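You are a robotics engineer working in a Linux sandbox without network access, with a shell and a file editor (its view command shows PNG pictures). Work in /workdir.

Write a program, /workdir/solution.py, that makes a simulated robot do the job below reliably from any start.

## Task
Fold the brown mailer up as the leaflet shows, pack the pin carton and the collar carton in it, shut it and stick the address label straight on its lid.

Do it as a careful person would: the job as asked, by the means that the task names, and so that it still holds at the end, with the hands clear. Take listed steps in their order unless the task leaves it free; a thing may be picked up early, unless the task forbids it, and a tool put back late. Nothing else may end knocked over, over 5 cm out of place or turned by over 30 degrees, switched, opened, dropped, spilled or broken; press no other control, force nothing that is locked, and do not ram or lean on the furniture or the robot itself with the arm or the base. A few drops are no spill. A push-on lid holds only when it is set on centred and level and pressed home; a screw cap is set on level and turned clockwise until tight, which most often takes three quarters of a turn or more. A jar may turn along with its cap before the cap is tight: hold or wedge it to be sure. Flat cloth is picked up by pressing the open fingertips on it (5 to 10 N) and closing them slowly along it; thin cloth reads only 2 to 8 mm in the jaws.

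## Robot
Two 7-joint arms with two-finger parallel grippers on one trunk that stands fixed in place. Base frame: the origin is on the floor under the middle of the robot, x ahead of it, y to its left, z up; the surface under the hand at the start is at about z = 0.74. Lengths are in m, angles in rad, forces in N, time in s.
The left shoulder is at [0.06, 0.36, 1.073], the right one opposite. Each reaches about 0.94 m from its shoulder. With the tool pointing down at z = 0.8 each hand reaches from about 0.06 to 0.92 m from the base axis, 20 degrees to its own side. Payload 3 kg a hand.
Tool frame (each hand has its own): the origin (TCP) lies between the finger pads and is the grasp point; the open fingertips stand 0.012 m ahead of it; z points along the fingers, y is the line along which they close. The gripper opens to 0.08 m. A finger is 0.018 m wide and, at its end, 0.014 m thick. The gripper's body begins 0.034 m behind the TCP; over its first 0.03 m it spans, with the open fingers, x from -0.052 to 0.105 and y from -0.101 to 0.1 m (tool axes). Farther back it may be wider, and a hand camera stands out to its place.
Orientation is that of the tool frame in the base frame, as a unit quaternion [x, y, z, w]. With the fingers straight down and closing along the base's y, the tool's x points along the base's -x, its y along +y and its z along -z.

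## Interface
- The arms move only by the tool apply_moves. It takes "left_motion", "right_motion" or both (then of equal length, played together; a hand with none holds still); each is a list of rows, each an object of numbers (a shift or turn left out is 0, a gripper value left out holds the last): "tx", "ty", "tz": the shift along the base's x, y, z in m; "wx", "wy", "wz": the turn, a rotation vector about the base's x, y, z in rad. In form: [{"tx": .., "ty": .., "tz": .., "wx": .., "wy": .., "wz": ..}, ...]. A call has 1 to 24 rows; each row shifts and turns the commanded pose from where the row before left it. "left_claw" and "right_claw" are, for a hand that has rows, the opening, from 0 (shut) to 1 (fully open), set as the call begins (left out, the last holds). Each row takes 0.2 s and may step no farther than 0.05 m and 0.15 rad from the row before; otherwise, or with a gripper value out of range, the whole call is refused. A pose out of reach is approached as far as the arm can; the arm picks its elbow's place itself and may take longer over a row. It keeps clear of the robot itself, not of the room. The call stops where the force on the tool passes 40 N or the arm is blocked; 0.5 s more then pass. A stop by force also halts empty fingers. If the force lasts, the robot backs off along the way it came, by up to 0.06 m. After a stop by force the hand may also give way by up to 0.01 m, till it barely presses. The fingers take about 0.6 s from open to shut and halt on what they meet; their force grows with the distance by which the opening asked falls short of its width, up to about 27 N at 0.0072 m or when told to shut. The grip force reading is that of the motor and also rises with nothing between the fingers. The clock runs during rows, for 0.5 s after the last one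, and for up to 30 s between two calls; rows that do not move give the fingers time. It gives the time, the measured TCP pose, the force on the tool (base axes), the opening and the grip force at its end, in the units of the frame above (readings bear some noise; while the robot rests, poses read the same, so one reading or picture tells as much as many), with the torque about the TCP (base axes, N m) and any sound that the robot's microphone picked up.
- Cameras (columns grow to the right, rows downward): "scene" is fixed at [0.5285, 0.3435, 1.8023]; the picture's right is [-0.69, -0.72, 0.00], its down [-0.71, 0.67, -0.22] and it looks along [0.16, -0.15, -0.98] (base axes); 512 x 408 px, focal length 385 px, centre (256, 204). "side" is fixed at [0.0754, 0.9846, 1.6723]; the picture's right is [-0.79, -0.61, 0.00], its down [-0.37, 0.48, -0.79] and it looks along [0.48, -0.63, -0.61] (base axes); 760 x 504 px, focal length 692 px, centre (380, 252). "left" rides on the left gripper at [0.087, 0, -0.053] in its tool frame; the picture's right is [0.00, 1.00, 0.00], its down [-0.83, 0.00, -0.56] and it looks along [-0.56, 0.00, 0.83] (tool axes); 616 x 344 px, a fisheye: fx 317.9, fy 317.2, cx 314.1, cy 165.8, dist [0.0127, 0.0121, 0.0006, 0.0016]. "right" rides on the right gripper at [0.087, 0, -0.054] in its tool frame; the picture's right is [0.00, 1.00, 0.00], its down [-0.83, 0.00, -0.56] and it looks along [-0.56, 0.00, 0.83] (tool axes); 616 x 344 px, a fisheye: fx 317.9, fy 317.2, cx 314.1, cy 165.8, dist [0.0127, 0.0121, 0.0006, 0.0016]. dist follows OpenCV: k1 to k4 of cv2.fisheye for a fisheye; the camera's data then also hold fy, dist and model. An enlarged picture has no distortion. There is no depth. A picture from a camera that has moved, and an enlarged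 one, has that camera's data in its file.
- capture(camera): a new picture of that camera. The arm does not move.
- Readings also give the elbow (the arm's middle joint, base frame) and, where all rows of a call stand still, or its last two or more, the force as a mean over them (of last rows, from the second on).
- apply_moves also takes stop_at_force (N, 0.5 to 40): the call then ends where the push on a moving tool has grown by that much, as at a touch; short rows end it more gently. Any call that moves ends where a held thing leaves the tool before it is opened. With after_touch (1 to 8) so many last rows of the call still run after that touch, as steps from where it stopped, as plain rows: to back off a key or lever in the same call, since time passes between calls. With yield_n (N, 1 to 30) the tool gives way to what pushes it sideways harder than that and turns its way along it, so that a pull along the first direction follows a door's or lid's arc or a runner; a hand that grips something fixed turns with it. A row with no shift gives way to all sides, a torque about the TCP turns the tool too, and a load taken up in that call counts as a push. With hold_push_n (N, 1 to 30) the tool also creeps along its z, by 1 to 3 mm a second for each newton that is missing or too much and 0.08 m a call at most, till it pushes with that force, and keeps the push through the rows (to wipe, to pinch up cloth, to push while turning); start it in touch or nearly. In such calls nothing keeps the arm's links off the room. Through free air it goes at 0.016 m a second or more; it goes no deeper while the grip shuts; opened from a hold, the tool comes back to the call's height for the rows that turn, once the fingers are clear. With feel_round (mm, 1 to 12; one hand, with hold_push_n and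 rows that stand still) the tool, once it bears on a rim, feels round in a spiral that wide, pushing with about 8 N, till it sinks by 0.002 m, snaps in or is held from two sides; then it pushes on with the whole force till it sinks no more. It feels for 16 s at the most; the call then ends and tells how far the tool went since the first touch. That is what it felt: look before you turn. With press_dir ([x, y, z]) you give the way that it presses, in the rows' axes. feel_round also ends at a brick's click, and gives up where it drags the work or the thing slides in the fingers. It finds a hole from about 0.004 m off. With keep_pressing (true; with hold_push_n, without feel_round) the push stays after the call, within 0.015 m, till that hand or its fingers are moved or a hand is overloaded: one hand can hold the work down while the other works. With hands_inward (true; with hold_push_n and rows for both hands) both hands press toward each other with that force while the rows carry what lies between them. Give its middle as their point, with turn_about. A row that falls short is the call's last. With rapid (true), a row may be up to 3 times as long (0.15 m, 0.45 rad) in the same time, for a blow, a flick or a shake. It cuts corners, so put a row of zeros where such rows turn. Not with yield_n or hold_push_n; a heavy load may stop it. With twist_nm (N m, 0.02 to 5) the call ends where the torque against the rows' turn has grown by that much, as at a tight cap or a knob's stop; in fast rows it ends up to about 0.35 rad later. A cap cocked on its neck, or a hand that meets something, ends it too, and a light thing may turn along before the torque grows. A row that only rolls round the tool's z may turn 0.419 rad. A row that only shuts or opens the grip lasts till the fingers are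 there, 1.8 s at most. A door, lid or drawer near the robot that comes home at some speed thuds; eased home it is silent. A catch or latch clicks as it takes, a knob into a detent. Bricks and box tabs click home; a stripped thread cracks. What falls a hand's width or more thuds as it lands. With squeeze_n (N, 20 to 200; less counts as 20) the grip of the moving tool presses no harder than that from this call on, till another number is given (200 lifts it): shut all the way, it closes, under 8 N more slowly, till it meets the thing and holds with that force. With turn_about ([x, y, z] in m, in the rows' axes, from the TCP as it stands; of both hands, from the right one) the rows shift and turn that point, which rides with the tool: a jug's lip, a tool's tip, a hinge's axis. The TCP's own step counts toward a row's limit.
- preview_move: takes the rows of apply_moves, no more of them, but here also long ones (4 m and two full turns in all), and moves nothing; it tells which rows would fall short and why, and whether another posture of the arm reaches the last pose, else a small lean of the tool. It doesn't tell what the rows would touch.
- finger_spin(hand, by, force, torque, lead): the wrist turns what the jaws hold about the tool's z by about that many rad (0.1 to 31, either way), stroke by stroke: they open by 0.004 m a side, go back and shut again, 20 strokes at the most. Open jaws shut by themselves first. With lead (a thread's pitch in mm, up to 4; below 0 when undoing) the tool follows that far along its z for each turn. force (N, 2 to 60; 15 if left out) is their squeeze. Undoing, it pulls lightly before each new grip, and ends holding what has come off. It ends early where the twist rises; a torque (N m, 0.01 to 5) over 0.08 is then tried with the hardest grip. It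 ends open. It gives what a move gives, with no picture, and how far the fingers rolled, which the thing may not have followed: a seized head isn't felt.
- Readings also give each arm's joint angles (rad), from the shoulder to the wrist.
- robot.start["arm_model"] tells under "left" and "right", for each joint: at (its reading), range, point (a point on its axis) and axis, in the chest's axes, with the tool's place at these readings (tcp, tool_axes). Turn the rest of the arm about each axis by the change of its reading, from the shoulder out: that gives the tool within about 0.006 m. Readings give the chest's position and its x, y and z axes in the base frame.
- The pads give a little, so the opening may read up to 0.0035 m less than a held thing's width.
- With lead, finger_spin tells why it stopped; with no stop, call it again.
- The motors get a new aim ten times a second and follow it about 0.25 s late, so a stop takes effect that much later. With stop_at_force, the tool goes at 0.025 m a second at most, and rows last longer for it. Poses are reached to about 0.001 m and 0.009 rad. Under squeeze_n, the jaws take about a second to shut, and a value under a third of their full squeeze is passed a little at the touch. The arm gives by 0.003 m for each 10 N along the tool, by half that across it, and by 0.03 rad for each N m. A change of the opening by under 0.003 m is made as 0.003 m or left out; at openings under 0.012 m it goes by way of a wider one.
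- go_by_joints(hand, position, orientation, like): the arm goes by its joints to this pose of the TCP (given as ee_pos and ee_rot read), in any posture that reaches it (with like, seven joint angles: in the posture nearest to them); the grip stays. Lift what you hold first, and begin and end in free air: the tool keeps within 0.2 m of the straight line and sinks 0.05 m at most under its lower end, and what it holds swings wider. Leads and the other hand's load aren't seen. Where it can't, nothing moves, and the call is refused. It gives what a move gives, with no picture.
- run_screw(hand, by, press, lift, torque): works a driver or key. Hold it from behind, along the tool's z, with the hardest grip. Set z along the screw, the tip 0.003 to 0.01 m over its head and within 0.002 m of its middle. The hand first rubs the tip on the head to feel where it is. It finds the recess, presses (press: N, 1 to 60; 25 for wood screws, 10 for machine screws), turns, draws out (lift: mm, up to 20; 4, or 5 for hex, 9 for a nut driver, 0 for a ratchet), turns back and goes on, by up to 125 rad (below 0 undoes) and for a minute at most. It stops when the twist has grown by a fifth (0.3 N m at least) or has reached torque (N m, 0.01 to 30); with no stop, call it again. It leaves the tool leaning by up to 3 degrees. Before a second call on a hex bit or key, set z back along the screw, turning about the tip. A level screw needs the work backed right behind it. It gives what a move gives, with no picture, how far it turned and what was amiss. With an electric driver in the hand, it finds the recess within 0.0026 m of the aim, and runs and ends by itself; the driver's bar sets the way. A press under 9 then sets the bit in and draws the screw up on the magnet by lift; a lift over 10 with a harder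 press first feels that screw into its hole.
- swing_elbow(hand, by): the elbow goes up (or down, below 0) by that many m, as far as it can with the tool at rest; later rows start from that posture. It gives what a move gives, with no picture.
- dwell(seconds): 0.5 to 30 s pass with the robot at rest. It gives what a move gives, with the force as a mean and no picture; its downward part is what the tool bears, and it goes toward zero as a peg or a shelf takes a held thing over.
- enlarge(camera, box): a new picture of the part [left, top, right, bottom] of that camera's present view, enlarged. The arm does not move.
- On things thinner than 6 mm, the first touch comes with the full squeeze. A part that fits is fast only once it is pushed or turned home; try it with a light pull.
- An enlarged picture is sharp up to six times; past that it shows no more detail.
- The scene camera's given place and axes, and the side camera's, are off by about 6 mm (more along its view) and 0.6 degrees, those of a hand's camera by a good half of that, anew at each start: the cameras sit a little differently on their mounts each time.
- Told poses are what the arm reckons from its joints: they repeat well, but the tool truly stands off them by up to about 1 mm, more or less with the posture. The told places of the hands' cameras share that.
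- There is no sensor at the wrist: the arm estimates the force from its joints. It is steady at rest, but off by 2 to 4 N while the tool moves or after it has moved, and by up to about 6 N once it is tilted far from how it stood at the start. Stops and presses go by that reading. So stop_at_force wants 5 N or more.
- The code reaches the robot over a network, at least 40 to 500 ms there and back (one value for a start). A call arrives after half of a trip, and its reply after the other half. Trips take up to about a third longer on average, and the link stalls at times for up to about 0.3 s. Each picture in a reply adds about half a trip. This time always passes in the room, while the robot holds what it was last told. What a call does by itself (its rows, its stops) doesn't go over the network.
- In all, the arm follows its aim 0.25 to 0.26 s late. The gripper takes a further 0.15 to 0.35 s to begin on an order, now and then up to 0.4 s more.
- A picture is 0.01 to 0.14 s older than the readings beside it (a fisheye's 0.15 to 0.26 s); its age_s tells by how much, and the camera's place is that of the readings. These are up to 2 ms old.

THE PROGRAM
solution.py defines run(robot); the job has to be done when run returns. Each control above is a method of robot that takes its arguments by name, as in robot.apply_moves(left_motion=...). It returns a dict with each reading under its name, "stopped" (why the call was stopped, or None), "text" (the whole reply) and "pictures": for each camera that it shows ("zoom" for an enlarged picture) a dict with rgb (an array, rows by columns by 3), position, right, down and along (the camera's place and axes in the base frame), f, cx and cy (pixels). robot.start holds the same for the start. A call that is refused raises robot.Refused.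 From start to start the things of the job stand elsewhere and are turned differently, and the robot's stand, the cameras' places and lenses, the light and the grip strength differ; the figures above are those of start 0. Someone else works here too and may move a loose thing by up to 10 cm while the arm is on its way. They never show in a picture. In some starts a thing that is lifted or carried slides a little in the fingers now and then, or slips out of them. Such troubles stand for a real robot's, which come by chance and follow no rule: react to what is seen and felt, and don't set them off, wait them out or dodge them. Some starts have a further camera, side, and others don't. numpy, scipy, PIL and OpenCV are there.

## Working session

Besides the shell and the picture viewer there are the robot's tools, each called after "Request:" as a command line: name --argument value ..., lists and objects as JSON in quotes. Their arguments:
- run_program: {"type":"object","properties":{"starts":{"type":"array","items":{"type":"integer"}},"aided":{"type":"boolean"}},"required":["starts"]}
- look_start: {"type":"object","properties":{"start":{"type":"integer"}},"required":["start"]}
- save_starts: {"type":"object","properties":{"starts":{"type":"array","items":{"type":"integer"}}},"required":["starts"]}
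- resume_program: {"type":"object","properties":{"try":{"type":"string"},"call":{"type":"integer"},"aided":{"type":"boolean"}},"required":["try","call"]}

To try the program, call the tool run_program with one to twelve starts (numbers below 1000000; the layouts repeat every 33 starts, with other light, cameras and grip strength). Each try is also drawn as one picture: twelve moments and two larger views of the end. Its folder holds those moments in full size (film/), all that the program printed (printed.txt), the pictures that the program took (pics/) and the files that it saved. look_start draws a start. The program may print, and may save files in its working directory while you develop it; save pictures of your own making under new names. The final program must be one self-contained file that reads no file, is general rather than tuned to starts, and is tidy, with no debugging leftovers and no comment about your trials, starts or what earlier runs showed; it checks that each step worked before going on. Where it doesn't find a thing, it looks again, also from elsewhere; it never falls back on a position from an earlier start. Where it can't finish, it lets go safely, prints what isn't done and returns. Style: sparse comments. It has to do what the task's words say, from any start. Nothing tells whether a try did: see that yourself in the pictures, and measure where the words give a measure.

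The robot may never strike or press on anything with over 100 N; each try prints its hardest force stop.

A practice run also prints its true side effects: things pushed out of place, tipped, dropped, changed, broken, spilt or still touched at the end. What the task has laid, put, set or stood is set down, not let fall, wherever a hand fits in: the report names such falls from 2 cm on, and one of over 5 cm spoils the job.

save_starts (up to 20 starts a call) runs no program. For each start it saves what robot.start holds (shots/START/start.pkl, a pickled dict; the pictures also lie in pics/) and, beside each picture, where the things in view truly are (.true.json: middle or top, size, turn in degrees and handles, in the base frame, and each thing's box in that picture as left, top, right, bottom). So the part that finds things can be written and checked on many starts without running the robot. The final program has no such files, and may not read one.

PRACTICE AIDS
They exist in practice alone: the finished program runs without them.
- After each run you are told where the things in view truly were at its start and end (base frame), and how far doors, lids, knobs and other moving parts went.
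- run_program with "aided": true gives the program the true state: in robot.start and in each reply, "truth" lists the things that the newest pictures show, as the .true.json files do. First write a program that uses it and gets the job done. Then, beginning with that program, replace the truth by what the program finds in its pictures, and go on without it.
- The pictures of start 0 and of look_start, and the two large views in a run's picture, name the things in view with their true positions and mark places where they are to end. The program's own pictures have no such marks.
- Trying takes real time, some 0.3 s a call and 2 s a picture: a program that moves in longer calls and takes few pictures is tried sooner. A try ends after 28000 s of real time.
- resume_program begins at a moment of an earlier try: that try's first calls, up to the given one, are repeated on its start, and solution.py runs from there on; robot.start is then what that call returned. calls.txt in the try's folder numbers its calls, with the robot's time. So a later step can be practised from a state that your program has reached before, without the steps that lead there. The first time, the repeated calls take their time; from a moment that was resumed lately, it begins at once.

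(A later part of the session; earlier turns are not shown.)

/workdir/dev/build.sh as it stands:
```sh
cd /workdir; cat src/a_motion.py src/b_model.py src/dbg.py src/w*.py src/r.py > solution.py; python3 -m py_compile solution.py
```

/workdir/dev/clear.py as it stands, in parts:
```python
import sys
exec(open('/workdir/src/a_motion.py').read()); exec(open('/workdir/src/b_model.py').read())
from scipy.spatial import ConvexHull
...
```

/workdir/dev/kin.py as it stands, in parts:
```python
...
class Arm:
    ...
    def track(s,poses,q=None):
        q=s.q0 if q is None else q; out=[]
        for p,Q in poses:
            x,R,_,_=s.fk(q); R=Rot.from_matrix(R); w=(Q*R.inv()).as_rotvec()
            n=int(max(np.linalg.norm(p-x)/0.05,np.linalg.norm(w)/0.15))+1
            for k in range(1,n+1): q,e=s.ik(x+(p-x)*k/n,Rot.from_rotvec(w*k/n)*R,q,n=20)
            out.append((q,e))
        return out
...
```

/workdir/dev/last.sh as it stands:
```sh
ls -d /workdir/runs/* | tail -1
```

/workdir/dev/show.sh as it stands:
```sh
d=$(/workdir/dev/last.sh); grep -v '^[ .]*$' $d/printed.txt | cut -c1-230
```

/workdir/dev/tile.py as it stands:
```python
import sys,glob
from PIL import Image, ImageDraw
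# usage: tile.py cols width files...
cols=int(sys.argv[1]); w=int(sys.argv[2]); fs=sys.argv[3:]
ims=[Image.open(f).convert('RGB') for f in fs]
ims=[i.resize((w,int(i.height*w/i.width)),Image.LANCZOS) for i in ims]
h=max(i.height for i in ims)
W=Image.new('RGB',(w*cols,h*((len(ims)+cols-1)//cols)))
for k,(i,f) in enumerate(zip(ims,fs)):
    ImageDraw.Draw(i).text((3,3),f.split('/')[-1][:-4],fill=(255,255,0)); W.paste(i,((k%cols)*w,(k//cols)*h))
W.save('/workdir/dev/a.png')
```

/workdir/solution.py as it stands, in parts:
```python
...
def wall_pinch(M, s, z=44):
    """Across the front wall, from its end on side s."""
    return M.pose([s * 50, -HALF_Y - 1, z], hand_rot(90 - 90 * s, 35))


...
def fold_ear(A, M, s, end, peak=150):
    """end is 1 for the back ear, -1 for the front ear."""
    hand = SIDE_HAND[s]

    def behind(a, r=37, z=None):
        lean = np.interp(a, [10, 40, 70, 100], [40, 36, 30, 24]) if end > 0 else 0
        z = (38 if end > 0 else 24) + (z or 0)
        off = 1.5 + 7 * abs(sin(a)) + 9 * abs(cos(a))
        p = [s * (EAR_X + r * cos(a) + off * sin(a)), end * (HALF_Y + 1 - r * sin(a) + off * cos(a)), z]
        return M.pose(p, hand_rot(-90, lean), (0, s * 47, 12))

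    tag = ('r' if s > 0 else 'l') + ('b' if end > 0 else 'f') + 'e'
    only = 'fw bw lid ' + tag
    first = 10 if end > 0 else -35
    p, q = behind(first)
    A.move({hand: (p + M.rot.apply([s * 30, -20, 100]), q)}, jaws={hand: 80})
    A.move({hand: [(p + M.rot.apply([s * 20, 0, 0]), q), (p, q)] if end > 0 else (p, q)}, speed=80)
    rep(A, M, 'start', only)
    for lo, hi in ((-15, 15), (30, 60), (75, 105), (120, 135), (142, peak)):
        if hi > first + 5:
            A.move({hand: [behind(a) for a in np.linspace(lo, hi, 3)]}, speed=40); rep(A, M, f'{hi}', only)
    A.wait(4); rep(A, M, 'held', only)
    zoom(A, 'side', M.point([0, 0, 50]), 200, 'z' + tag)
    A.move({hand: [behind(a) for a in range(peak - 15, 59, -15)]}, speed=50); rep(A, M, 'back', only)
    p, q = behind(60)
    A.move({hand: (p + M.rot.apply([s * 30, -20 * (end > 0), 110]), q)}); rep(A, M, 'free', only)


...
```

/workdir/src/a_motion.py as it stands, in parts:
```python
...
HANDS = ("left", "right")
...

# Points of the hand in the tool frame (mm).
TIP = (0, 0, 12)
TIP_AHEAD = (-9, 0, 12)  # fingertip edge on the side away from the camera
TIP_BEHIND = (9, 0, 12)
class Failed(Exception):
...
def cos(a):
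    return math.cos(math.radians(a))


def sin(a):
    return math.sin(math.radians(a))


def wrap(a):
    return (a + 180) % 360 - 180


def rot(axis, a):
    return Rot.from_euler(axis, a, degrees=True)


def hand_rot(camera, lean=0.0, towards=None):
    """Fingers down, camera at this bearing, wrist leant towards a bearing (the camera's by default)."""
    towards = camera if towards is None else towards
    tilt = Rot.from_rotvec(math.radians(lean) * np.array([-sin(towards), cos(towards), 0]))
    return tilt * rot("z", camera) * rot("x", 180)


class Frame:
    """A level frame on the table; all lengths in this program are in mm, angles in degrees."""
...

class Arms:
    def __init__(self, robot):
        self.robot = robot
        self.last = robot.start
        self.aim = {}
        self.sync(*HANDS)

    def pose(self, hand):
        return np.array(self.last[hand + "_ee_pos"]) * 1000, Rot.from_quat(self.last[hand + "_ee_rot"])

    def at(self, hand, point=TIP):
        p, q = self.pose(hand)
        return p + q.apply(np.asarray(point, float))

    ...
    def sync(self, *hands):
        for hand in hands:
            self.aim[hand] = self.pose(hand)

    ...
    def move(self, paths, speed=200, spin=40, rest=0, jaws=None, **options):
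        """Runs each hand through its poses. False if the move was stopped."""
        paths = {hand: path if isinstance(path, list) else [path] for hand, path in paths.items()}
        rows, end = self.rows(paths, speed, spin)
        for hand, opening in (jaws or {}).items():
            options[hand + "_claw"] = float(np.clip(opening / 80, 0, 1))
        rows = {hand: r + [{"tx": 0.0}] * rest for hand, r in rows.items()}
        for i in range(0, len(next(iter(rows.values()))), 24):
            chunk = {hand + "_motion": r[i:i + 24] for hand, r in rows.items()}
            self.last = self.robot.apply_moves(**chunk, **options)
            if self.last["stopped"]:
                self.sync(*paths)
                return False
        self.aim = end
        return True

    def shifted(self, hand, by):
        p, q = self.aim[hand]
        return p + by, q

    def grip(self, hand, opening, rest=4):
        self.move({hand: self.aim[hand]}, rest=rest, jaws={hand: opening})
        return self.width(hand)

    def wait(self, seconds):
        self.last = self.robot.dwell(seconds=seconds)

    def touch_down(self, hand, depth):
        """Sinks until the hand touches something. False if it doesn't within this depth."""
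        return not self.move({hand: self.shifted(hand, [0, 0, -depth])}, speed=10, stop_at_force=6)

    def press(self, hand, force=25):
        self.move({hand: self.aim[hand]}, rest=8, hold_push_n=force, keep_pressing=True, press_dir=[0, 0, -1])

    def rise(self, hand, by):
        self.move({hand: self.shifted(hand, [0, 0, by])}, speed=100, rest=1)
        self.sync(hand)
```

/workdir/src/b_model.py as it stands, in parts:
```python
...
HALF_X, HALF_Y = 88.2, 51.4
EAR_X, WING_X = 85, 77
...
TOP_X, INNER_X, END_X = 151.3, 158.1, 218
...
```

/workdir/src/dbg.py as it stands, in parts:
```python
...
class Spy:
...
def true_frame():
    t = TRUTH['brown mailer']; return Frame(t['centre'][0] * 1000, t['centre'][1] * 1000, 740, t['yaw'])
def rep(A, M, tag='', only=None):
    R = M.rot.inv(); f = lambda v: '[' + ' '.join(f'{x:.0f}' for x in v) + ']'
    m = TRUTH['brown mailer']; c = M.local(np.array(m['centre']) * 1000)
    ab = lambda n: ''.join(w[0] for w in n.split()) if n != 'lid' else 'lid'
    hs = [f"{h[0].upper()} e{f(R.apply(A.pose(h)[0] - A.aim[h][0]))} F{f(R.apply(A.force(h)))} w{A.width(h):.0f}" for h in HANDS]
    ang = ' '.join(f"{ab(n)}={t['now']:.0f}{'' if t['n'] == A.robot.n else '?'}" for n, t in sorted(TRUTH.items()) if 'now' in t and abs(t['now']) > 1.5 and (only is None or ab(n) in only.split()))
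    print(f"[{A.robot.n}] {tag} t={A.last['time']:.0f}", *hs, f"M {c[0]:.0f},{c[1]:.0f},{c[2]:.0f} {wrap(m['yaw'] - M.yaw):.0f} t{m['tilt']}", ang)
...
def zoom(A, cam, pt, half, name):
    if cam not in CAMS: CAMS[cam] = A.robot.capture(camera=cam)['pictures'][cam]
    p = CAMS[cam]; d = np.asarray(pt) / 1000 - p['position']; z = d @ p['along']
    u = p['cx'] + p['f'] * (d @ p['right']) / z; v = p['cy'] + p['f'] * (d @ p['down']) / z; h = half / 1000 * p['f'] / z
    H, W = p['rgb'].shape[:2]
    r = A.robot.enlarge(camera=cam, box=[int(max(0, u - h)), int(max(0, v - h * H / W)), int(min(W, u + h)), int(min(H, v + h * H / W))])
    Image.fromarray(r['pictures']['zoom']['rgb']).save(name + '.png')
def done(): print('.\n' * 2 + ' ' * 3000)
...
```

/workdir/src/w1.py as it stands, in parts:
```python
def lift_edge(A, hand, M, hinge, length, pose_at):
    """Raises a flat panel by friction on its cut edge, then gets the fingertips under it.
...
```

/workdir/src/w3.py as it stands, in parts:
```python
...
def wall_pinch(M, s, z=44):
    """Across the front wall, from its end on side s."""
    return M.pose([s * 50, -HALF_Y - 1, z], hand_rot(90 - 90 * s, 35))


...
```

View /workdir/dev/a.png

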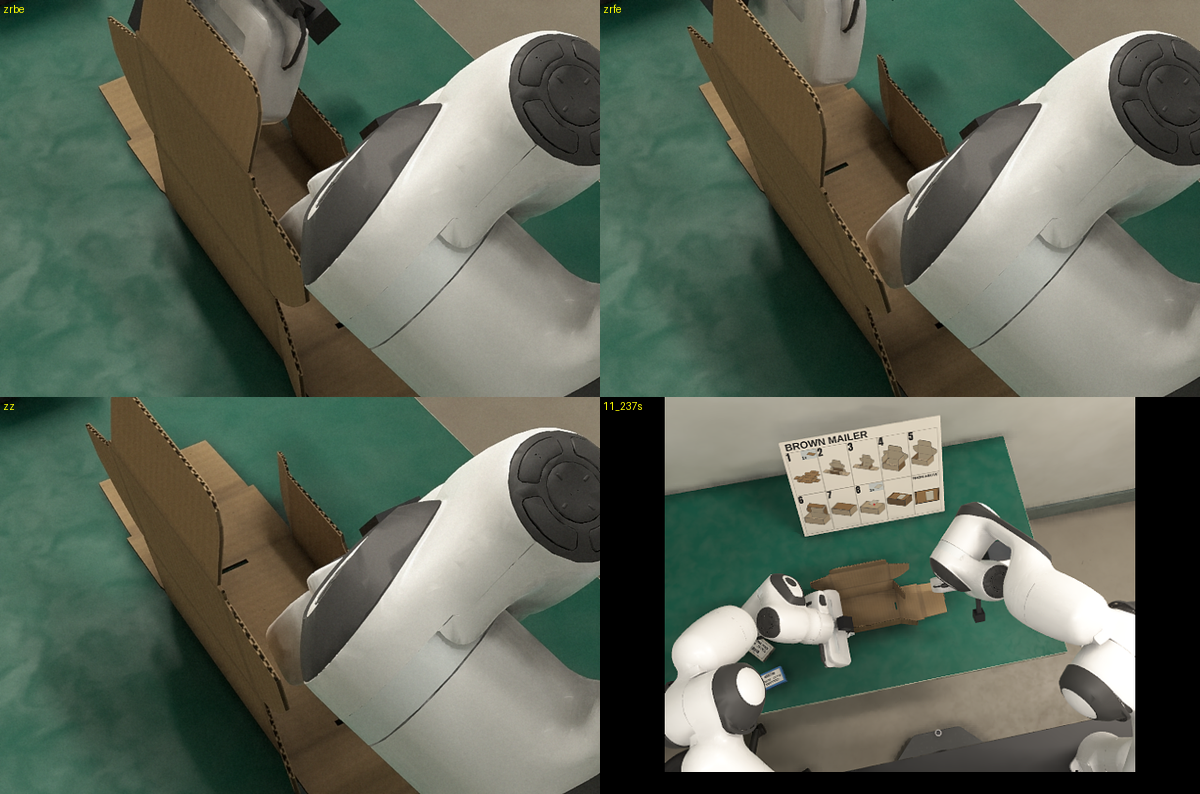

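```bash
cd /workdir; cat > /tmp/t.py <<'E'
exec(open('/workdir/dev/clear.py').read())
exec(open('/workdir/src/w3.py').read())
sys.path.insert(0,'/workdir/dev')
from kin import Arm
np.set_printoptions(precision=2,suppress=True)
a=Arm('left'); M=Frame(571,121,740,-5); F=Frame(570,170,740,-90)
q=np.array([-0.01,-0.33,0.01,2.54,0.01,0.94,-0.01])
P=lambda p:(p[0]/1000,p[1])
frames = [Frame(*(M.origin + (F.origin - M.origin) * t), M.yaw + wrap(F.yaw - M.yaw) * t) for t in np.linspace(0, 1, 10)[1:]]
r=a.track([P(wall_pinch(M,-1,260)),P(wall_pinch(M,-1))]+[P(wall_pinch(G,-1)) for G in frames],q)
for k in (0,1,-1): print(r[k])
print('sim: -0.33 -0.15 0.86 2.52 -0.76 0.23 1.19 | -0.46 0.78 0.98 2.33 -2.11 0.78 2.07 | -0.55 0.90 0.60 1.87 -2.85 -0.57 1.20')
a=Arm('right'); s=1; M=F
pose = lambda u, y, z=28: M.pose([s * u, y, z], hand_rot(90 - 90 * s, 40, 90 - 105 * s), TIP_AHEAD)
r=a.track([P(pose(*p)) for p in ((190,36,130),(150,36),(114,36),(104,-6),(150,5),(190,0,130))],q)
print(r[-1],'sim 0.22 0.41 0.35 2.17 1.38 0.33 -2.34')
print(a.P.round(3),a.A.round(2),a.tcp,a.q0)
E
python3 /tmp/t.py
```

```text
(array([-0.33, -0.15,  0.86,  2.52, -0.75,  0.22,  1.17]), np.float64(6.031507220381764e-06))
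(array([-0.43,  0.75,  0.95,  2.33, -2.1 ,  0.75,  2.08]), np.float64(4.6375468357205296e-05))
(array([-0.54,  0.9 ,  0.6 ,  1.86, -2.86, -0.58,  1.21]), np.float64(0.0008582688804871001))
sim: -0.33 -0.15 0.86 2.52 -0.76 0.23 1.19 | -0.46 0.78 0.98 2.33 -2.11 0.78 2.07 | -0.55 0.90 0.60 1.87 -2.85 -0.57 1.20
(array([ 0.25,  0.41,  0.32,  2.16,  1.39,  0.36, -2.34]), np.float64(1.0954421414572902e-05)) sim 0.22 0.41 0.35 2.17 1.38 0.33 -2.34
[[ 0.06 -0.36  1.07]
 [ 0.06 -0.36  1.07]
 [ 0.05 -0.36  1.39]
 [ 0.13 -0.33  1.39]
 [ 0.47 -0.21  1.26]
 [ 0.47 -0.21  1.26]
 [ 0.56 -0.18  1.15]] [[ 0.    0.    1.  ]
 [-0.23  0.97  0.  ]
 [-0.03 -0.01  1.  ]
 [-0.34  0.94 -0.  ]
 [ 0.8   0.29 -0.53]
 [-0.34  0.94 -0.  ]
 [ 0.    0.   -1.  ]] [ 0.56 -0.18  1.05] [ 0.23 -0.03  0.11  2.16  0.    1.01  0.34]
```

```bash
cd /workdir; python3 - <<'E'
s=open('src/a_motion.py').read()
s=s.replace('''class Arms:
    def __init__(self, robot):
        self.robot = robot
        self.last = robot.start
        self.aim = {}
''','''WORLD = Frame(0, 0, 0, 0)


class Chain:
    """One arm's joints. It tells from which posture a path keeps clear of their ends."""

    def __init__(self, start, hand):
        model = start["arm_model"][hand]
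        chest, axes = np.array(start["chest position"]), np.array(start["chest axes"])
        self.outward = 1 if hand == "left" else -1
        self.zero, self.range = np.array(model["at"]), np.array(model["range"])
        self.points = chest + np.array(model["point"]) @ axes
        self.axes = np.array(model["axis"]) @ axes
        self.axes /= np.linalg.norm(self.axes, axis=1)[:, None]
        self.tcp, self.tool = chest + np.array(model["tcp"]) @ axes, (np.array(model["tool_axes"]) @ axes).T

    def forward(self, joints):
        turn, shift, points, axes = np.eye(3), np.zeros(3), [], []
        for point, axis, by in zip(self.points, self.axes, joints - self.zero):
            points.append(turn @ point + shift)
            axes.append(turn @ axis)
            step = cv2.Rodrigues(axes[-1] * by)[0]
            turn, shift = step @ turn, step @ (shift - points[-1]) + points[-1]
        return turn @ self.tcp + shift, turn @ self.tool, np.array(points), np.array(axes)

    def follow(self, joints, poses):
        """The joint angles along a path, each step taken with the least joint motion; None if out of reach."""
        trace = []
        for p, q in poses:
            for _ in range(80):
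                tcp, tool, points, axes = self.forward(joints)
                error = np.r_[p / 1000 - tcp, 0.3 * Rot.from_matrix(q.as_matrix() @ tool.T).as_rotvec()]
                size = np.linalg.norm(error)
                if size < 0.002:
                    break
                J = np.vstack([np.cross(axes, tcp - points).T, 0.3 * axes.T])
                joints = joints + J.T @ np.linalg.solve(J @ J.T + 1e-4 * np.eye(6), error * min(1, 0.03 / size))
                trace.append(joints)
            else:
                return None
        return np.array(trace or [joints])

    def postures(self, poses):
        """Postures for the first pose, the roomiest for the whole path first."""
        p, q = poses[0]
        reach = p / 1000 - self.points[0]
        found = []
        for swing in (0, 0.4, 0.8, 1.2, -0.4, -0.8):
            swing *= self.outward
            seed = np.array([math.atan2(reach[1], reach[0]) + swing, 0.3, -swing, 2, 0, 1, -0.8])
            tool = self.forward(seed)[1]
            roll = q.apply([1, 0, 0]) @ tool
            seed[6] += math.atan2(roll[1], roll[0]) * np.sign(self.forward(seed)[3][6] @ tool[:, 2])
            start = self.follow(seed, poses[:1])
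            trace = None if start is None else self.follow(start[-1], poses)
            if trace is not None:
                room = min((trace - self.range[:, 0]).min(), (self.range[:, 1] - trace).min(),
                           np.abs(trace[:, 5]).min() + 0.1, 0.5)
                found.append((room - 0.05 * abs(swing), start[-1]))
        return sorted(found, key=lambda f: -f[0])


class Arms:
    def __init__(self, robot):
        self.robot = robot
        self.last = robot.start
        self.chains = {hand: Chain(robot.start, hand) for hand in HANDS}
        self.aim = {}
''')
s=s.replace('''            if self.last["stopped"]:
''','''            if self.last["stopped"] or "out of reach" in self.last["text"]:
''')
s=s.replace('''    def shifted(self''','''    def ready(self, hand, poses):
        """Goes, high over everything, to a posture that suits these poses; it ends upright over the first."""
        p, q = self.aim[hand]
        if p[2] < TRAVEL_Z - 20:
            self.move({hand: (np.r_[p[:2], TRAVEL_Z], q)})
        p, q = poses[0]
        tilt = Rot.align_vectors([[0, 0, -1]], [q.apply([0, 0, 1])])[0]
        over = np.r_[p[:2], TRAVEL_Z], tilt * q
        for _, joints in self.chains[hand].postures([over] + poses):
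            try:
                self.last = self.robot.go_by_joints(hand=hand, position=(over[0] / 1000).tolist(),
                                                    orientation=over[1].as_quat().tolist(), like=joints.tolist())
            except self.robot.Refused:
                continue
            self.sync(hand)
            return
        raise Failed(f"the {hand} arm can't reach its work")

    def shifted(self''')
s=s.replace('''# Points of the hand''','''TRAVEL_Z = 1060

# Points of the hand''')
open('src/a_motion.py','w').write(s)
E
cat > /tmp/t.py <<'E'
exec(open('/workdir/dev/clear.py').read())
import pickle,time
np.set_printoptions(precision=2,suppress=True)
S=pickle.load(open('/workdir/shots/8/start.pkl','rb'))
C={h:Chain(S,h) for h in HANDS}
def best(h,poses):
    p,q=poses[0]; tilt = Rot.align_vectors([[0, 0, -1]], [q.apply([0, 0, 1])])[0]
    f=C[h].postures([(np.r_[p[:2],TRAVEL_Z],tilt*q)]+poses)
    return (f'{f[0][0]:5.2f}({f[0][1][2]:4.1f})' if f else '   none    ')
t=time.time()
for x in (480,560,640):
  for y in (0,140,280):
    M=Frame(x,y,740,-90); out=[]
    for s,h in ((1,'right'),(-1,'left')):
        hold=[M.pose([s*50,-52,z],hand_rot(90-90*s,35)) for z in (130,44)]
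        e1=[M.pose([s * u, yy, z], hand_rot(90 - 90 * s, 40, 90 - 105 * s), TIP_AHEAD) for u,yy,z in ((190,36,130),(150,36,28),(104,-6,28),(190,0,130))]
        e2=[M.pose([s*u,yy,z],hand_rot(-90,l),(0,s*47,12)) for u,yy,z,l in ((160,35,140,40),(130,55,38,40),(110,15,38,30),(80,12,38,24),(52,28,38,24),(110,20,38,30),(140,0,150,30))]
        out+=[h,best(h,hold),best(h,e1),best(h,e2)]
    print(x,y,*out)
print(time.time()-t)
E
python3 /tmp/t.py
```

```text
480 0 right  0.43(-0.0)  0.43(-0.0) -0.09( 0.8) left  0.46( 1.2)  0.43( 0.3) -0.07( 0.7)
480 140 right  0.46(-0.8)  0.46(-0.8)  0.06( 1.3) left  0.28( 0.4)  0.42( 0.0) -0.31( 0.0)
480 280 right  0.42(-0.7)  0.37(-0.7)  0.15(-0.4) left  0.25( 0.1)  0.50(-0.3)  0.10( 0.1)
560 0 right  0.50(-0.0)  0.50(-0.0)  0.02(-0.8) left  0.47( 0.2)  0.48(-0.2)  0.00(-1.1)
560 140 right  0.48(-0.4)  0.46(-0.8)  0.09(-0.4) left  0.50( 0.3)  0.50( 0.0) -0.10( 0.0)
560 280 right  0.46(-0.6)  0.39(-0.7)  0.27( 0.0) left  0.50( 0.0)  0.50(-0.2)  0.10(-0.2)
640 0 right  0.50(-0.0)  0.48(-0.4)  0.11( 0.0) left  0.48( 0.1)  0.48(-0.2)  0.12( 0.2)
640 140 right  0.48(-0.4)  0.46(-0.7)  0.11( 0.0) left  0.50( 0.3)  0.50( 0.0)  0.07( 0.0)
640 280 right    none      0.46(-0.6)  0.41( 0.3) left  0.50( 0.0)  0.50(-0.2)  0.08(-0.5)
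3.0103113651275635
```

```bash
cd /workdir; python3 - <<'E'
s=open('src/a_motion.py').read()
s=s.replace('''                room = min((trace - self.range[:, 0]).min(), (self.range[:, 1] - trace).min(),
                           np.abs(trace[:, 5]).min() + 0.1, 0.5)
                found.append((room - 0.05 * abs(swing), start[-1]))''','''                room = min((trace - self.range[:, 0]).min(), (self.range[:, 1] - trace).min(), 0.5)
                found.append((room - 0.05 * abs(swing) - 0.1 * np.abs(trace[:, 4]).max(), start[-1]))''')
open('src/a_motion.py','w').write(s)
E
cat > /tmp/t.py <<'E'
exec(open('/workdir/dev/clear.py').read())
import pickle,time
np.set_printoptions(precision=2,suppress=True)
S=pickle.load(open('/workdir/shots/8/start.pkl','rb'))
C={h:Chain(S,h) for h in HANDS}
def best(h,poses):
    p,q=poses[0]; tilt = Rot.align_vectors([[0, 0, -1]], [q.apply([0, 0, 1])])[0]
    f=C[h].postures([(np.r_[p[:2],TRAVEL_Z],tilt*q)]+poses)
    if not f: return '   none    '
    tr=C[h].follow(f[0][1],poses); r=C[h].range
    return f'{np.minimum(tr-r[:,0],r[:,1]-tr).min():5.2f}(q3 {f[0][1][2]:4.1f} q5 {np.abs(tr[:,4]).max():.1f} q6 {tr[:,5].min():5.2f})'
for L in ((28,22,16),):
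 for x in (480,560,640):
  for y in (0,140,280):
    M=Frame(x,y,740,-90); out=[]
    for s,h in ((1,'right'),(-1,'left')):
        e2=[M.pose([s*u,yy,z],hand_rot(-90,l),(0,s*47,12)) for u,yy,z,l in ((150,30,140,L[0]),(125,42,38,L[0]),(110,15,38,L[1]),(80,12,38,L[2]),(52,28,38,L[2]),(110,20,38,L[1]),(140,0,150,L[1]))]
        out+=[h,best(h,e2)]
    print(x,y,*out)
E
python3 /tmp/t.py
```

```text
480 0 right  0.05(q3  0.8 q5 0.7 q6 -0.37) left  0.02(q3  1.1 q5 0.7 q6 -0.37)
480 140 right  0.47(q3 -0.8 q5 0.6 q6 -0.11) left  0.05(q3 -0.4 q5 0.7 q6 -0.52)
480 280 right  0.75(q3 -0.4 q5 0.4 q6  0.18) left  0.23(q3 -0.2 q5 2.2 q6 -0.04)
560 0 right  0.33(q3 -0.8 q5 0.1 q6 -0.24) left  0.33(q3 -0.6 q5 0.3 q6 -0.24)
560 140 right  0.55(q3 -0.4 q5 0.4 q6 -0.03) left  0.21(q3  0.0 q5 0.3 q6 -0.36)
560 280 right  0.77(q3 -0.4 q5 0.1 q6  0.23) left  0.48(q3 -1.0 q5 2.0 q6 -0.00)
640 0 right  0.47(q3 -0.4 q5 0.1 q6 -0.10) left  0.47(q3 -0.2 q5 0.2 q6 -0.10)
640 140 right  0.66(q3 -0.4 q5 0.1 q6  0.08) left  0.38(q3  0.0 q5 0.1 q6 -0.20)
640 280 right  0.58(q3  0.0 q5 0.4 q6  0.37) left  0.39(q3  0.3 q5 0.1 q6 -0.18)
```

```bash
cd /workdir; cat > src/w3.py <<'E'


SIDE_HAND = {1: "right", -1: "left"}


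def wall_pinch(M, s, z=44, lean=35):
    """Across the front wall, from its end on side s."""
    return M.pose([s * 45, -HALF_Y - 1, z], hand_rot(90 - 90 * s, lean))


def take_wall(A, M, s, lean=35, then=()):
    hand = SIDE_HAND[s]
    path = [wall_pinch(M, s, z, lean) for z in (130, 44)]
    A.ready(hand, path + list(then))
    A.move({hand: path[0]}, jaws={hand: 40})
    A.move({hand: path[1]}, speed=80, rest=1)
    return A.grip(hand, 0, rest=5)


def leave_wall(A, hand):
    A.grip(hand, 30)
    A.move({hand: A.shifted(hand, [0, 0, 60])})


def turn_box(A, M, F):
    frames = [Frame(*(M.origin + (F.origin - M.origin) * t), M.yaw + wrap(F.yaw - M.yaw) * t) for t in np.linspace(0, 1, 10)[1:]]
    path = [wall_pinch(G, -1, 44.5, 0) for G in frames]
    take_wall(A, M, -1, 0, path)
    A.move({"left": path}, speed=60, spin=25, rest=2); rep(A, F, 'turned')
    leave_wall(A, "left")


def start_back_ear(A, M, s):
    hand = SIDE_HAND[s]
    pose = lambda u, y, z=28: M.pose([s * u, y, z], hand_rot(90 - 90 * s, 40, 90 - 105 * s), TIP_AHEAD)
    A.ready(hand, [pose(190, 36, 130), pose(114, 36), pose(104, -6)])
    A.move({hand: pose(190, 36, 130)}, jaws={hand: 80})
    A.move({hand: [pose(150, 36), pose(114, 36)]}, speed=80)
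    A.move({hand: pose(114, 20)}, speed=30)
    A.move({hand: [pose(112, 8), pose(104, -8), pose(98, -12)]}, speed=30, jaws={hand: 40}); rep(A, M, 'pushed')
    A.wait(3)
    A.move({hand: [pose(112, 5), pose(150, 5), pose(190, 0, 130)]}, speed=80); rep(A, M, 'out')


def fold_ear(A, M, s, end, peak=150):
    """end is 1 for the back ear, -1 for the front ear."""
    hand = SIDE_HAND[s]

    def behind(a, r=37, z=0):
        lean = np.interp(a, [25, 60, 90], [28, 22, 16]) if end > 0 else 0
        off = 1.5 + 7 * abs(sin(a)) + 9 * abs(cos(a))
        p = [s * (EAR_X + r * cos(a) + off * sin(a)), end * (HALF_Y + 1 - r * sin(a) + off * cos(a)), z + (32 if end > 0 else 24)]
        return M.pose(p, hand_rot(-90, lean), (0, s * 47, 12))

    tag = ('r' if s > 0 else 'l') + ('b' if end > 0 else 'f') + 'e'
    only = 'fw bw lid ' + tag
    first = 25 if end > 0 else -35
    p, q = behind(first)
    over = p + M.rot.apply([s * 30, -20, 100]), q
    A.ready(hand, [over] + [behind(a) for a in (first, 60, 100, peak)])
    A.move({hand: over}, jaws={hand: 80})
    A.move({hand: [(p + M.rot.apply([s * 25, 0, 0]), q), (p, q)] if end > 0 else (p, q)}, speed=80)
    rep(A, M, 'start', only)
    for lo, hi in ((-15, 15), (35, 60), (75, 105), (120, 135), (142, peak)):
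        if hi > first + 5:
            A.move({hand: [behind(a) for a in np.linspace(lo, hi, 3)]}, speed=40); rep(A, M, f'{hi}', only)
    A.wait(4); rep(A, M, 'held', only); joints(A)
    A.move({hand: [behind(a) for a in range(peak - 15, 59, -15)]}, speed=50); rep(A, M, 'back', only)
    p, q = behind(60)
    A.move({hand: (p + M.rot.apply([s * 30, -20 * (end > 0), 110]), q)}); rep(A, M, 'free', only)
E
cat > src/r.py <<'E'


def run(robot):
    A = Arms(Spy(robot)); A.wait(0.5); M = true_frame()
    A.ready("right", [WORLD.pose([480, -300, 1000], hand_rot(180))])
    F = Frame(570, 170, 740, -90)
    turn_box(A, M, F)
    M = true_frame()
    for s in (1, -1):
        print(take_wall(A, M, -s))
        start_back_ear(A, M, s)
        fold_ear(A, M, s, 1, 155)
        fold_ear(A, M, s, -1, 147)
        A.ready(SIDE_HAND[s], [M.pose([s * 250, -50, 300], hand_rot(-90))])
        leave_wall(A, SIDE_HAND[-s])
        A.ready(SIDE_HAND[-s], [M.pose([-s * 250, -50, 300], hand_rot(-90))]); rep(A, M, 'done')
    zoom(A, 'scene', M.point([0, 0, 50]), 250, 'zz')
    done()
E
bash dev/build.sh
```

```text
(no output)
```

Request:
resume_program --try "021_start8" --call 56 --aided true

```text
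start 8: the program ran to its end; ended at 376 s after 94 calls; force stops 0; side effects: none; picture: runs/024_start8/film.png
truly, at the start (base frame, m): brown mailer middle [0.588, 0.051, 0.741], turned -1.0 degrees; pin carton middle [0.532, 0.484, 0.75], turned -138.0 degrees; brown mailer inside top [0.588, 0.055, 0.743], turned -1.0 degrees; collar carton middle [0.434, 0.456, 0.749], turned 104.0 degrees; address label middle [0.576, -0.245, 0.815], turned -90.0 degrees; brown mailer left front ear middle [0.479, -0.029, 0.741], turned to -0.0 degrees (shut 90.0, open 0.0); brown mailer tuck flap middle [0.592, 0.293, 0.741], turned to -0.0 degrees (shut 90.0, open 0.0); brown mailer front wall middle [0.587, -0.031, 0.741], turned to 0.0 degrees (shut 90.0, open 0.0); brown mailer left outer wall middle [0.468, 0.053, 0.741], turned to -0.0 degrees (shut 90.0, open 0.0); brown mailer left wall top middle [0.433, 0.054, 0.741], turned to -0.0 degrees (shut 90.0, open 0.0); brown mailer left lid wing middle [0.49, 0.217, 0.741], turned to 0.0 degrees (shut 90.0, open 0.0); brown mailer lid middle [0.59, 0.216, 0.741], turned to -0.0 degrees (shut 90.0, open 0.0); brown mailer left inner wall middle [0.399, 0.054, 0.741], turned to -0.0 degrees (shut 90.0, open 0.0); brown mailer right front ear middle [0.694, -0.032, 0.741], turned to -0.0 degrees (shut 90.0, open 0.0); brown mailer left back ear middle [0.482, 0.134, 0.741], turned to 0.0 degrees (shut 90.0, open 0.0); label feeder middle [0.621, -0.245, 0.777], turned -90.0 degrees
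truly, at the end (base frame, m): brown mailer middle [0.568, 0.171, 0.741], turned -90.0 degrees; pin carton middle [0.532, 0.484, 0.75], turned -138.0 degrees; brown mailer inside top [0.572, 0.171, 0.743], turned -90.0 degrees; collar carton middle [0.434, 0.456, 0.749], turned 104.0 degrees; address label middle [0.576, -0.245, 0.815], turned -90.0 degrees; brown mailer right lid wing middle [0.645, 0.07, 0.852], turned to -0.9 degrees (shut 90.0, open 0.0); brown mailer left lid wing middle [0.645, 0.271, 0.852], turned to -0.9 degrees (shut 90.0, open 0.0); brown mailer tuck flap middle [0.653, 0.17, 0.928], turned to 17.0 degrees (shut 90.0, open 0.0); brown mailer left inner wall middle [0.569, 0.359, 0.742], turned to 0.8 degrees (shut 90.0, open 0.0); brown mailer right inner wall middle [0.568, -0.018, 0.742], turned to -0.0 degrees (shut 90.0, open 0.0); brown mailer left front ear middle [0.539, 0.256, 0.772], turned to 87.7 degrees (shut 90.0, open 0.0); brown mailer right front ear middle [0.538, 0.085, 0.772], turned to 88.2 degrees (shut 90.0, open 0.0); brown mailer left wall top middle [0.569, 0.325, 0.742], turned to -0.4 degrees (shut 90.0, open 0.0); brown mailer right wall top middle [0.568, 0.016, 0.742], turned to 0.1 degrees (shut 90.0, open 0.0); brown mailer left back ear middle [0.604, 0.257, 0.776], turned to 86.6 degrees (shut 90.0, open 0.0); brown mailer right back ear middle [0.604, 0.085, 0.776], turned to 87.1 degrees (shut 90.0, open 0.0)
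truly, parts that move: brown mailer left front ear turns from 90 (shut) to 0 (open) degrees: -0 at the start, -19.8 to 150.2 on the way, 87.7 at the end; brown mailer tuck flap turns from 90 (shut) to 0 (open) degrees: -0 at the start, -0 to 17.2 on the way, 17 at the end; brown mailer front wall turns from 90 (shut) to 0 (open) degrees: 0 at the start, 0 to 90.4 on the way, 88.2 at the end; brown mailer left outer wall turns from 90 (shut) to 0 (open) degrees: -0 at the start, -0 to 0.2 on the way, 0.1 at the end; brown mailer left wall top turns from 90 (shut) to 0 (open) degrees: -0 at the start, -0.4 to -0 on the way, -0.4 at the end; brown mailer left lid wing turns from 90 (shut) to 0 (open) degrees: 0 at the start, -1 to 0 on the way, -0.9 at the end; brown mailer lid turns from 90 (shut) to 0 (open) degrees: -0 at the start, -0.2 to 0.3 on the way, -0.2 at the end; brown mailer left inner wall turns from 90 (shut) to 0 (open) degrees: -0 at the start, -0 to 1 on the way, 0.8 at the end
```

```bash
cd /workdir; bash dev/show.sh; d=$(bash dev/last.sh); python3 dev/tile.py 2 600 $d/zz.png $d/film/10*
```

```text
[9] turned t=173 L e[1 0 0] F[1 0 1] w3 R e[-1 -0 0] F[1 0 -1] w70 M -1,0,2 0 t0 bw=82 fw=89 lbe=-13 lfe=-19 rbe=-13? rfe=-19 tf=17?
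2.9
[21] pushed t=204 L e[-0 0 0] F[-1 -1 -1] w3 R e[1 -0 -1] F[1 -1 0] w40 M -0,-1,2 0 t0 bw=90 fw=90 lbe=-12 lfe=-19 rbe=73 rfe=-19 tf=17?
[23] out t=211 L e[-0 0 0] F[-0 -1 -1] w3 R e[1 1 -0] F[-1 -2 1] w40 M -0,-1,2 0 t0 bw=86 fw=90 lbe=-12 lfe=-19 rbe=72? rfe=-19? tf=17?
[27] start t=222 L e[-0 0 0] F[-0 -1 -1] w3 R e[-0 0 1] F[2 -3 2] w80 M -0,-1,2 0 t0 bw=83 fw=90 rbe=55
[28] 60 t=224 L e[-0 0 0] F[-1 -1 -1] w3 R e[0 1 1] F[2 -3 -1] w80 M -0,-1,2 0 t0 bw=90 fw=90 rbe=66
[29] 105 t=226 L e[-0 0 0] F[-1 -2 -1] w3 R e[0 0 0] F[2 -2 2] w80 M -0,-1,2 0 t0 bw=90 fw=90 rbe=107
[30] 135 t=227 L e[-0 0 0] F[-2 -2 -1] w3 R e[-0 -0 0] F[2 -1 1] w80 M 0,0,2 0 t0 bw=89 fw=90 rbe=135
[31] 155 t=229 L e[-0 0 0] F[-1 -1 -1] w3 R e[0 -0 0] F[0 -3 0] w80 M 0,0,2 0 t0 bw=84 fw=90 rbe=151
[32] held t=234 L e[-0 1 0] F[-1 -1 -1] w3 R e[0 0 0] F[-0 -2 0] w80 M 0,0,2 0 t0 bw=83 fw=90 rbe=150
 L 2.23 -0.73 -2.18 2.49 0.10 0.24 -1.75 R 0.92 0.77 -0.23 1.82 -0.08 0.36 0.83
[33] back t=236 L e[0 0 0] F[-1 -1 -1] w3 R e[1 1 1] F[0 -1 -0] w80 M -0,-1,2 0 t0 bw=80 fw=90 rbe=87
[34] free t=238 L e[-0 0 0] F[-1 -1 -1] w3 R e[-0 0 -0] F[1 -1 0] w80 M -0,-1,2 0 t0 bw=80 fw=90 rbe=87?
[38] start t=246 L e[0 0 0] F[-0 -1 -1] w3 R e[0 0 0] F[-0 -1 2] w80 M -0,-1,2 0 t0 bw=79 fw=90 rfe=-19
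[39] 15 t=248 L e[-0 1 0] F[-1 -0 -2] w3 R e[1 -0 -0] F[-1 -3 -1] w80 M -1,0,2 1 t0 bw=79 fw=90 rfe=19
[40] 60 t=250 L e[-0 1 0] F[-2 -0 -2] w3 R e[1 -0 0] F[2 -0 1] w80 M -1,0,2 1 t0 bw=78 fw=90 rfe=67
[41] 105 t=252 L e[0 0 0] F[-2 -2 -1] w3 R e[0 -0 0] F[3 1 -1] w80 M -0,-1,2 0 t0 bw=78 fw=90 rfe=121
[42] 135 t=254 L e[0 0 0] F[-1 -2 -2] w3 R e[1 0 0] F[0 2 -1] w80 M -0,-1,2 0 t0 bw=78 fw=90 rfe=141
[43] 147 t=255 L e[-0 0 0] F[-1 -2 -1] w3 R e[0 -0 0] F[1 0 1] w80 M -0,-1,2 0 t0 bw=78 fw=90 rfe=152
[44] held t=260 L e[-0 0 0] F[-1 -2 -1] w3 R e[1 -0 0] F[1 0 1] w80 M -0,-1,2 0 t0 bw=78 fw=90 rfe=151
 L 2.23 -0.73 -2.18 2.48 0.10 0.24 -1.75 R 0.94 0.75 -0.23 1.80 0.26 0.62 0.56
[45] back t=263 L e[0 0 0] F[-0 -1 -2] w3 R e[1 0 0] F[0 -2 0] w80 M -0,-1,2 0 t0 bw=78 fw=90 rfe=88
[46] free t=264 L e[0 0 0] F[-0 -1 -1] w3 R e[1 -0 0] F[2 0 -1] w80 M -0,-1,2 0 t0 bw=78 fw=90 rfe=88
[52] done t=277 L e[0 0 0] F[0 -1 -0] w30 R e[0 0 0] F[1 -1 -1] w80 M -0,-1,1 0 t0 bw=78? fw=88? lbe=-12 lfe=-19 rbe=87 rfe=88 tf=17
2.9
[61] pushed t=299 L e[-0 -0 -0] F[-2 0 0] w40 R e[1 -1 1] F[0 -0 2] w3 M -0,-2,2 0 t0 bw=90 fw=90 lbe=72 lfe=-20 rbe=87 rfe=88 tf=17?
[63] out t=307 L e[0 0 0] F[1 0 -0] w40 R e[0 -1 1] F[-0 1 2] w3 M -0,-2,2 0 t0 bw=86 fw=90 lbe=72? lfe=-19? rbe=87 rfe=88 tf=17?
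[67] start t=318 L e[-1 0 1] F[-0 0 1] w80 R e[1 -1 1] F[1 -0 2] w3 M 1,-1,2 0 t0 bw=82 fw=90 lbe=53
[68] 60 t=320 L e[-1 0 -0] F[-1 -0 0] w80 R e[1 -1 1] F[2 -0 2] w3 M -0,-2,1 0 t0 bw=90 fw=90 lbe=65
[69] 105 t=322 L e[-1 0 0] F[0 0 0] w80 R e[1 -1 1] F[2 0 2] w3 M 1,-1,2 0 t0 bw=90 fw=90 lbe=106
[70] 135 t=323 L e[-1 -0 0] F[-0 1 -0] w80 R e[1 -1 1] F[2 0 2] w3 M 1,-1,2 0 t0 bw=89 fw=90 lbe=134
[71] 155 t=325 L e[-0 -0 0] F[-0 1 1] w80 R e[1 -1 1] F[1 1 2] w3 M 1,-1,2 0 t0 bw=83 fw=90 lbe=150
[72] held t=330 L e[-0 -0 0] F[-0 0 1] w80 R e[1 -1 1] F[1 1 2] w3 M 1,-1,2 0 t0 bw=81 fw=90 lbe=149
 L 0.25 0.50 -0.10 2.39 -0.13 -0.02 0.29 R 0.14 0.84 0.67 2.00 0.34 0.08 -1.35
[73] back t=332 L e[-1 0 -0] F[-1 -1 1] w80 R e[1 -1 1] F[-1 1 3] w3 M -0,-1,2 0 t0 bw=78 fw=90 lbe=87
[74] free t=334 L e[-1 -0 -1] F[-0 -0 0] w80 R e[0 -1 1] F[-0 2 2] w3 M -0,-2,2 0 t0 bw=78 fw=90 lbe=87?
[78] start t=344 L e[-0 1 -0] F[2 1 1] w80 R e[1 -1 1] F[2 1 2] w3 M -0,-2,2 0 t0 bw=78 fw=90 lfe=-19
[79] 15 t=346 L e[-0 -0 -1] F[1 -1 0] w80 R e[1 -0 1] F[1 3 2] w3 M 1,-0,2 -1 t0 bw=78 fw=90 lfe=18
[80] 60 t=348 L e[-0 1 0] F[-3 0 0] w80 R e[1 -1 1] F[3 2 2] w3 M 1,-1,2 -1 t0 bw=78 fw=90 lfe=67
[81] 105 t=350 L e[-0 0 0] F[-1 0 -0] w80 R e[1 -1 1] F[3 1 1] w3 M 1,-1,2 0 t0 bw=78 fw=90 lfe=120
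[82] 135 t=352 L e[-0 1 0] F[1 1 -0] w80 R e[0 -1 1] F[2 0 1] w3 M -0,-2,2 0 t0 bw=78 fw=90 lfe=141
[83] 147 t=353 L e[-0 0 0] F[1 0 -0] w80 R e[0 -1 1] F[2 0 1] w3 M -0,-2,2 0 t0 bw=78 fw=90 lfe=150
[84] held t=358 L e[-0 1 0] F[1 0 -0] w80 R e[0 -1 1] F[2 -0 1] w3 M -0,-2,2 0 t0 bw=78 fw=90 lfe=150
 L 0.13 0.45 0.03 2.38 -0.03 0.32 0.18 R 0.14 0.84 0.67 2.00 0.34 0.09 -1.36
[85] back t=360 L e[-0 -0 -0] F[0 1 0] w80 R e[0 -1 1] F[1 1 2] w3 M -0,-2,2 0 t0 bw=78 fw=90 lfe=88
[86] free t=362 L e[-0 0 0] F[0 -1 -1] w80 R e[1 -1 1] F[2 0 2] w3 M -0,-2,2 0 t0 bw=78 fw=90 lfe=88
[92] done t=374 L e[0 1 0] F[-1 -1 0] w80 R e[0 0 0] F[0 -1 -1] w30 M -0,-2,1 0 t0 bw=78? fw=88? lbe=87 lfe=88 rbe=87 rfe=88 tf=17
```

View /workdir/dev/a.png

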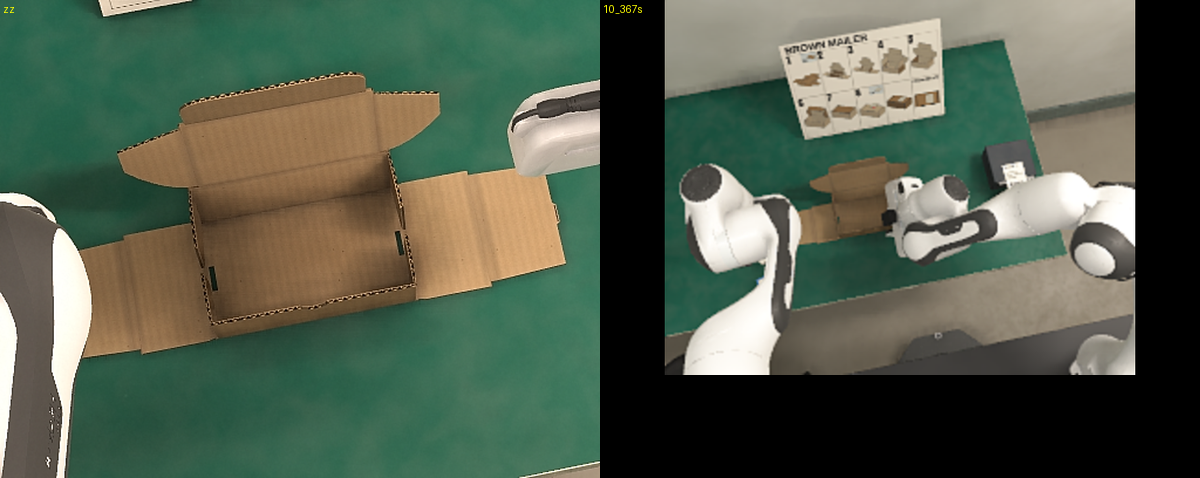

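```bash
cd /workdir; tail -3 runs/024_start8/calls.txt; cat > src/w4.py <<'E'


def hold_down(A, hand, pose_at, force=25, opening=0):
    """pose_at(height) is the hand's pose that far over the spot."""
    A.ready(hand, [pose_at(80), pose_at(0)])
    A.move({hand: pose_at(80)}, jaws={hand: opening})
    A.move({hand: pose_at(5)}, speed=100)
    A.touch_down(hand, 10)
    A.press(hand, force)


def raise_side(A, M, s):
    hand = SIDE_HAND[s]

    def pose_at(out, z, lean):
        return M.pose([s * out, -28, z], hand_rot(90 - 90 * s, lean), TIP_AHEAD)

    def behind(a, r=116):
        return pose_at(HALF_X + r * cos(a), 1.5 + r * sin(a), np.interp(a, [20, 50], [33, 45]))

    only = 'fw bw row rwt riw low lwt liw rbe rfe lbe lfe'
    A.ready(hand, [pose_at(230, 100, 0), pose_at(230, 5, 0), pose_at(205, 25, 30), behind(60), behind(105)])
    A.move({hand: pose_at(230, 100, 0)}, jaws={hand: 0})
    lift_edge(A, hand, M, 156, END_X - 156, pose_at)
    for lo, hi in ((20, 40), (50, 70), (80, 104)):
        A.move({hand: [behind(a) for a in np.linspace(lo, hi, 3)]}, speed=60); rep(A, M, f'{hi}', only)
    A.wait(3)
    A.move({hand: [behind(a) for a in (90, 75, 60, 45)] + [pose_at(215, 110, 40)]}, speed=70); rep(A, M, 'let go', only)


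def roll_side(A, M, s):
    hand = SIDE_HAND[s]

    def pad_at(u, z, opening):
        return M.pose([s * (u + opening / 2), -8, z], hand_rot(-90))

    def behind(a, r=36):
        return pad_at(85 - r * sin(a) + np.interp(a, [70, 90], [15.5, 0]), 68 + r * cos(a), 80)

    only = 'fw bw row rwt riw low lwt liw rbe rfe lbe lfe'
    A.ready(hand, [pad_at(200, 104, 80), behind(90), pad_at(80, 24, 10)])
    A.move({hand: [pad_at(200, 200, 80), pad_at(200, 95, 80)]}, jaws={hand: 80})
    A.move({hand: [pad_at(150, 104, 80), behind(0)]}, speed=50); rep(A, M, 'up', only)
    A.move({hand: [behind(a) for a in (15, 30, 45)]}, speed=30); rep(A, M, '45', only)
    A.move({hand: [behind(a) for a in (60, 75, 90)]}, speed=30); rep(A, M, '90', only)
    zoom(A, 'side', M.point([s * 70, 0, 50]), 150, 'z0')
    A.move({hand: pad_at(50, 66, 52)}, speed=25, jaws={hand: 52}); rep(A, M, 'narrow', only)
    A.move({hand: pad_at(52, 45, 52)}, speed=25); rep(A, M, '45', only)
    A.move({hand: pad_at(56, 30, 40)}, speed=25, jaws={hand: 40}); rep(A, M, '30', only)
    A.move({hand: pad_at(68, 24, 24)}, speed=25, jaws={hand: 24}); rep(A, M, '24', only)
    A.move({hand: pad_at(80, 24, 10)}, speed=25, jaws={hand: 0}, rest=5); rep(A, M, 'shut', only)
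    zoom(A, 'side', M.point([s * 70, 0, 50]), 150, 'z1')
    A.grip(hand, 40); rep(A, M, 'open', only)
    A.move({hand: pad_at(65, 130, 40)}); rep(A, M, 'free', only)
E
cat > src/r.py <<'E'


def run(robot):
    A = Arms(Spy(robot)); A.wait(0.5); M = true_frame()
    hold_down(A, "left", lambda h: M.pose([-156, 0, 3 + h], hand_rot(180, 30), TIP_BEHIND), 25, 60)
    raise_side(A, M, 1)
    roll_side(A, M, 1)
    A.rise("left", 60)
    A.ready("right", [M.pose([250, -50, 300], hand_rot(-90))])
    zoom(A, 'scene', M.point([0, 0, 50]), 200, 'zz')
    done()
E
bash dev/build.sh
```

```text
148 374.4 s go_by_joints
149 374.8 s capture
150 375.5 s enlarge
```

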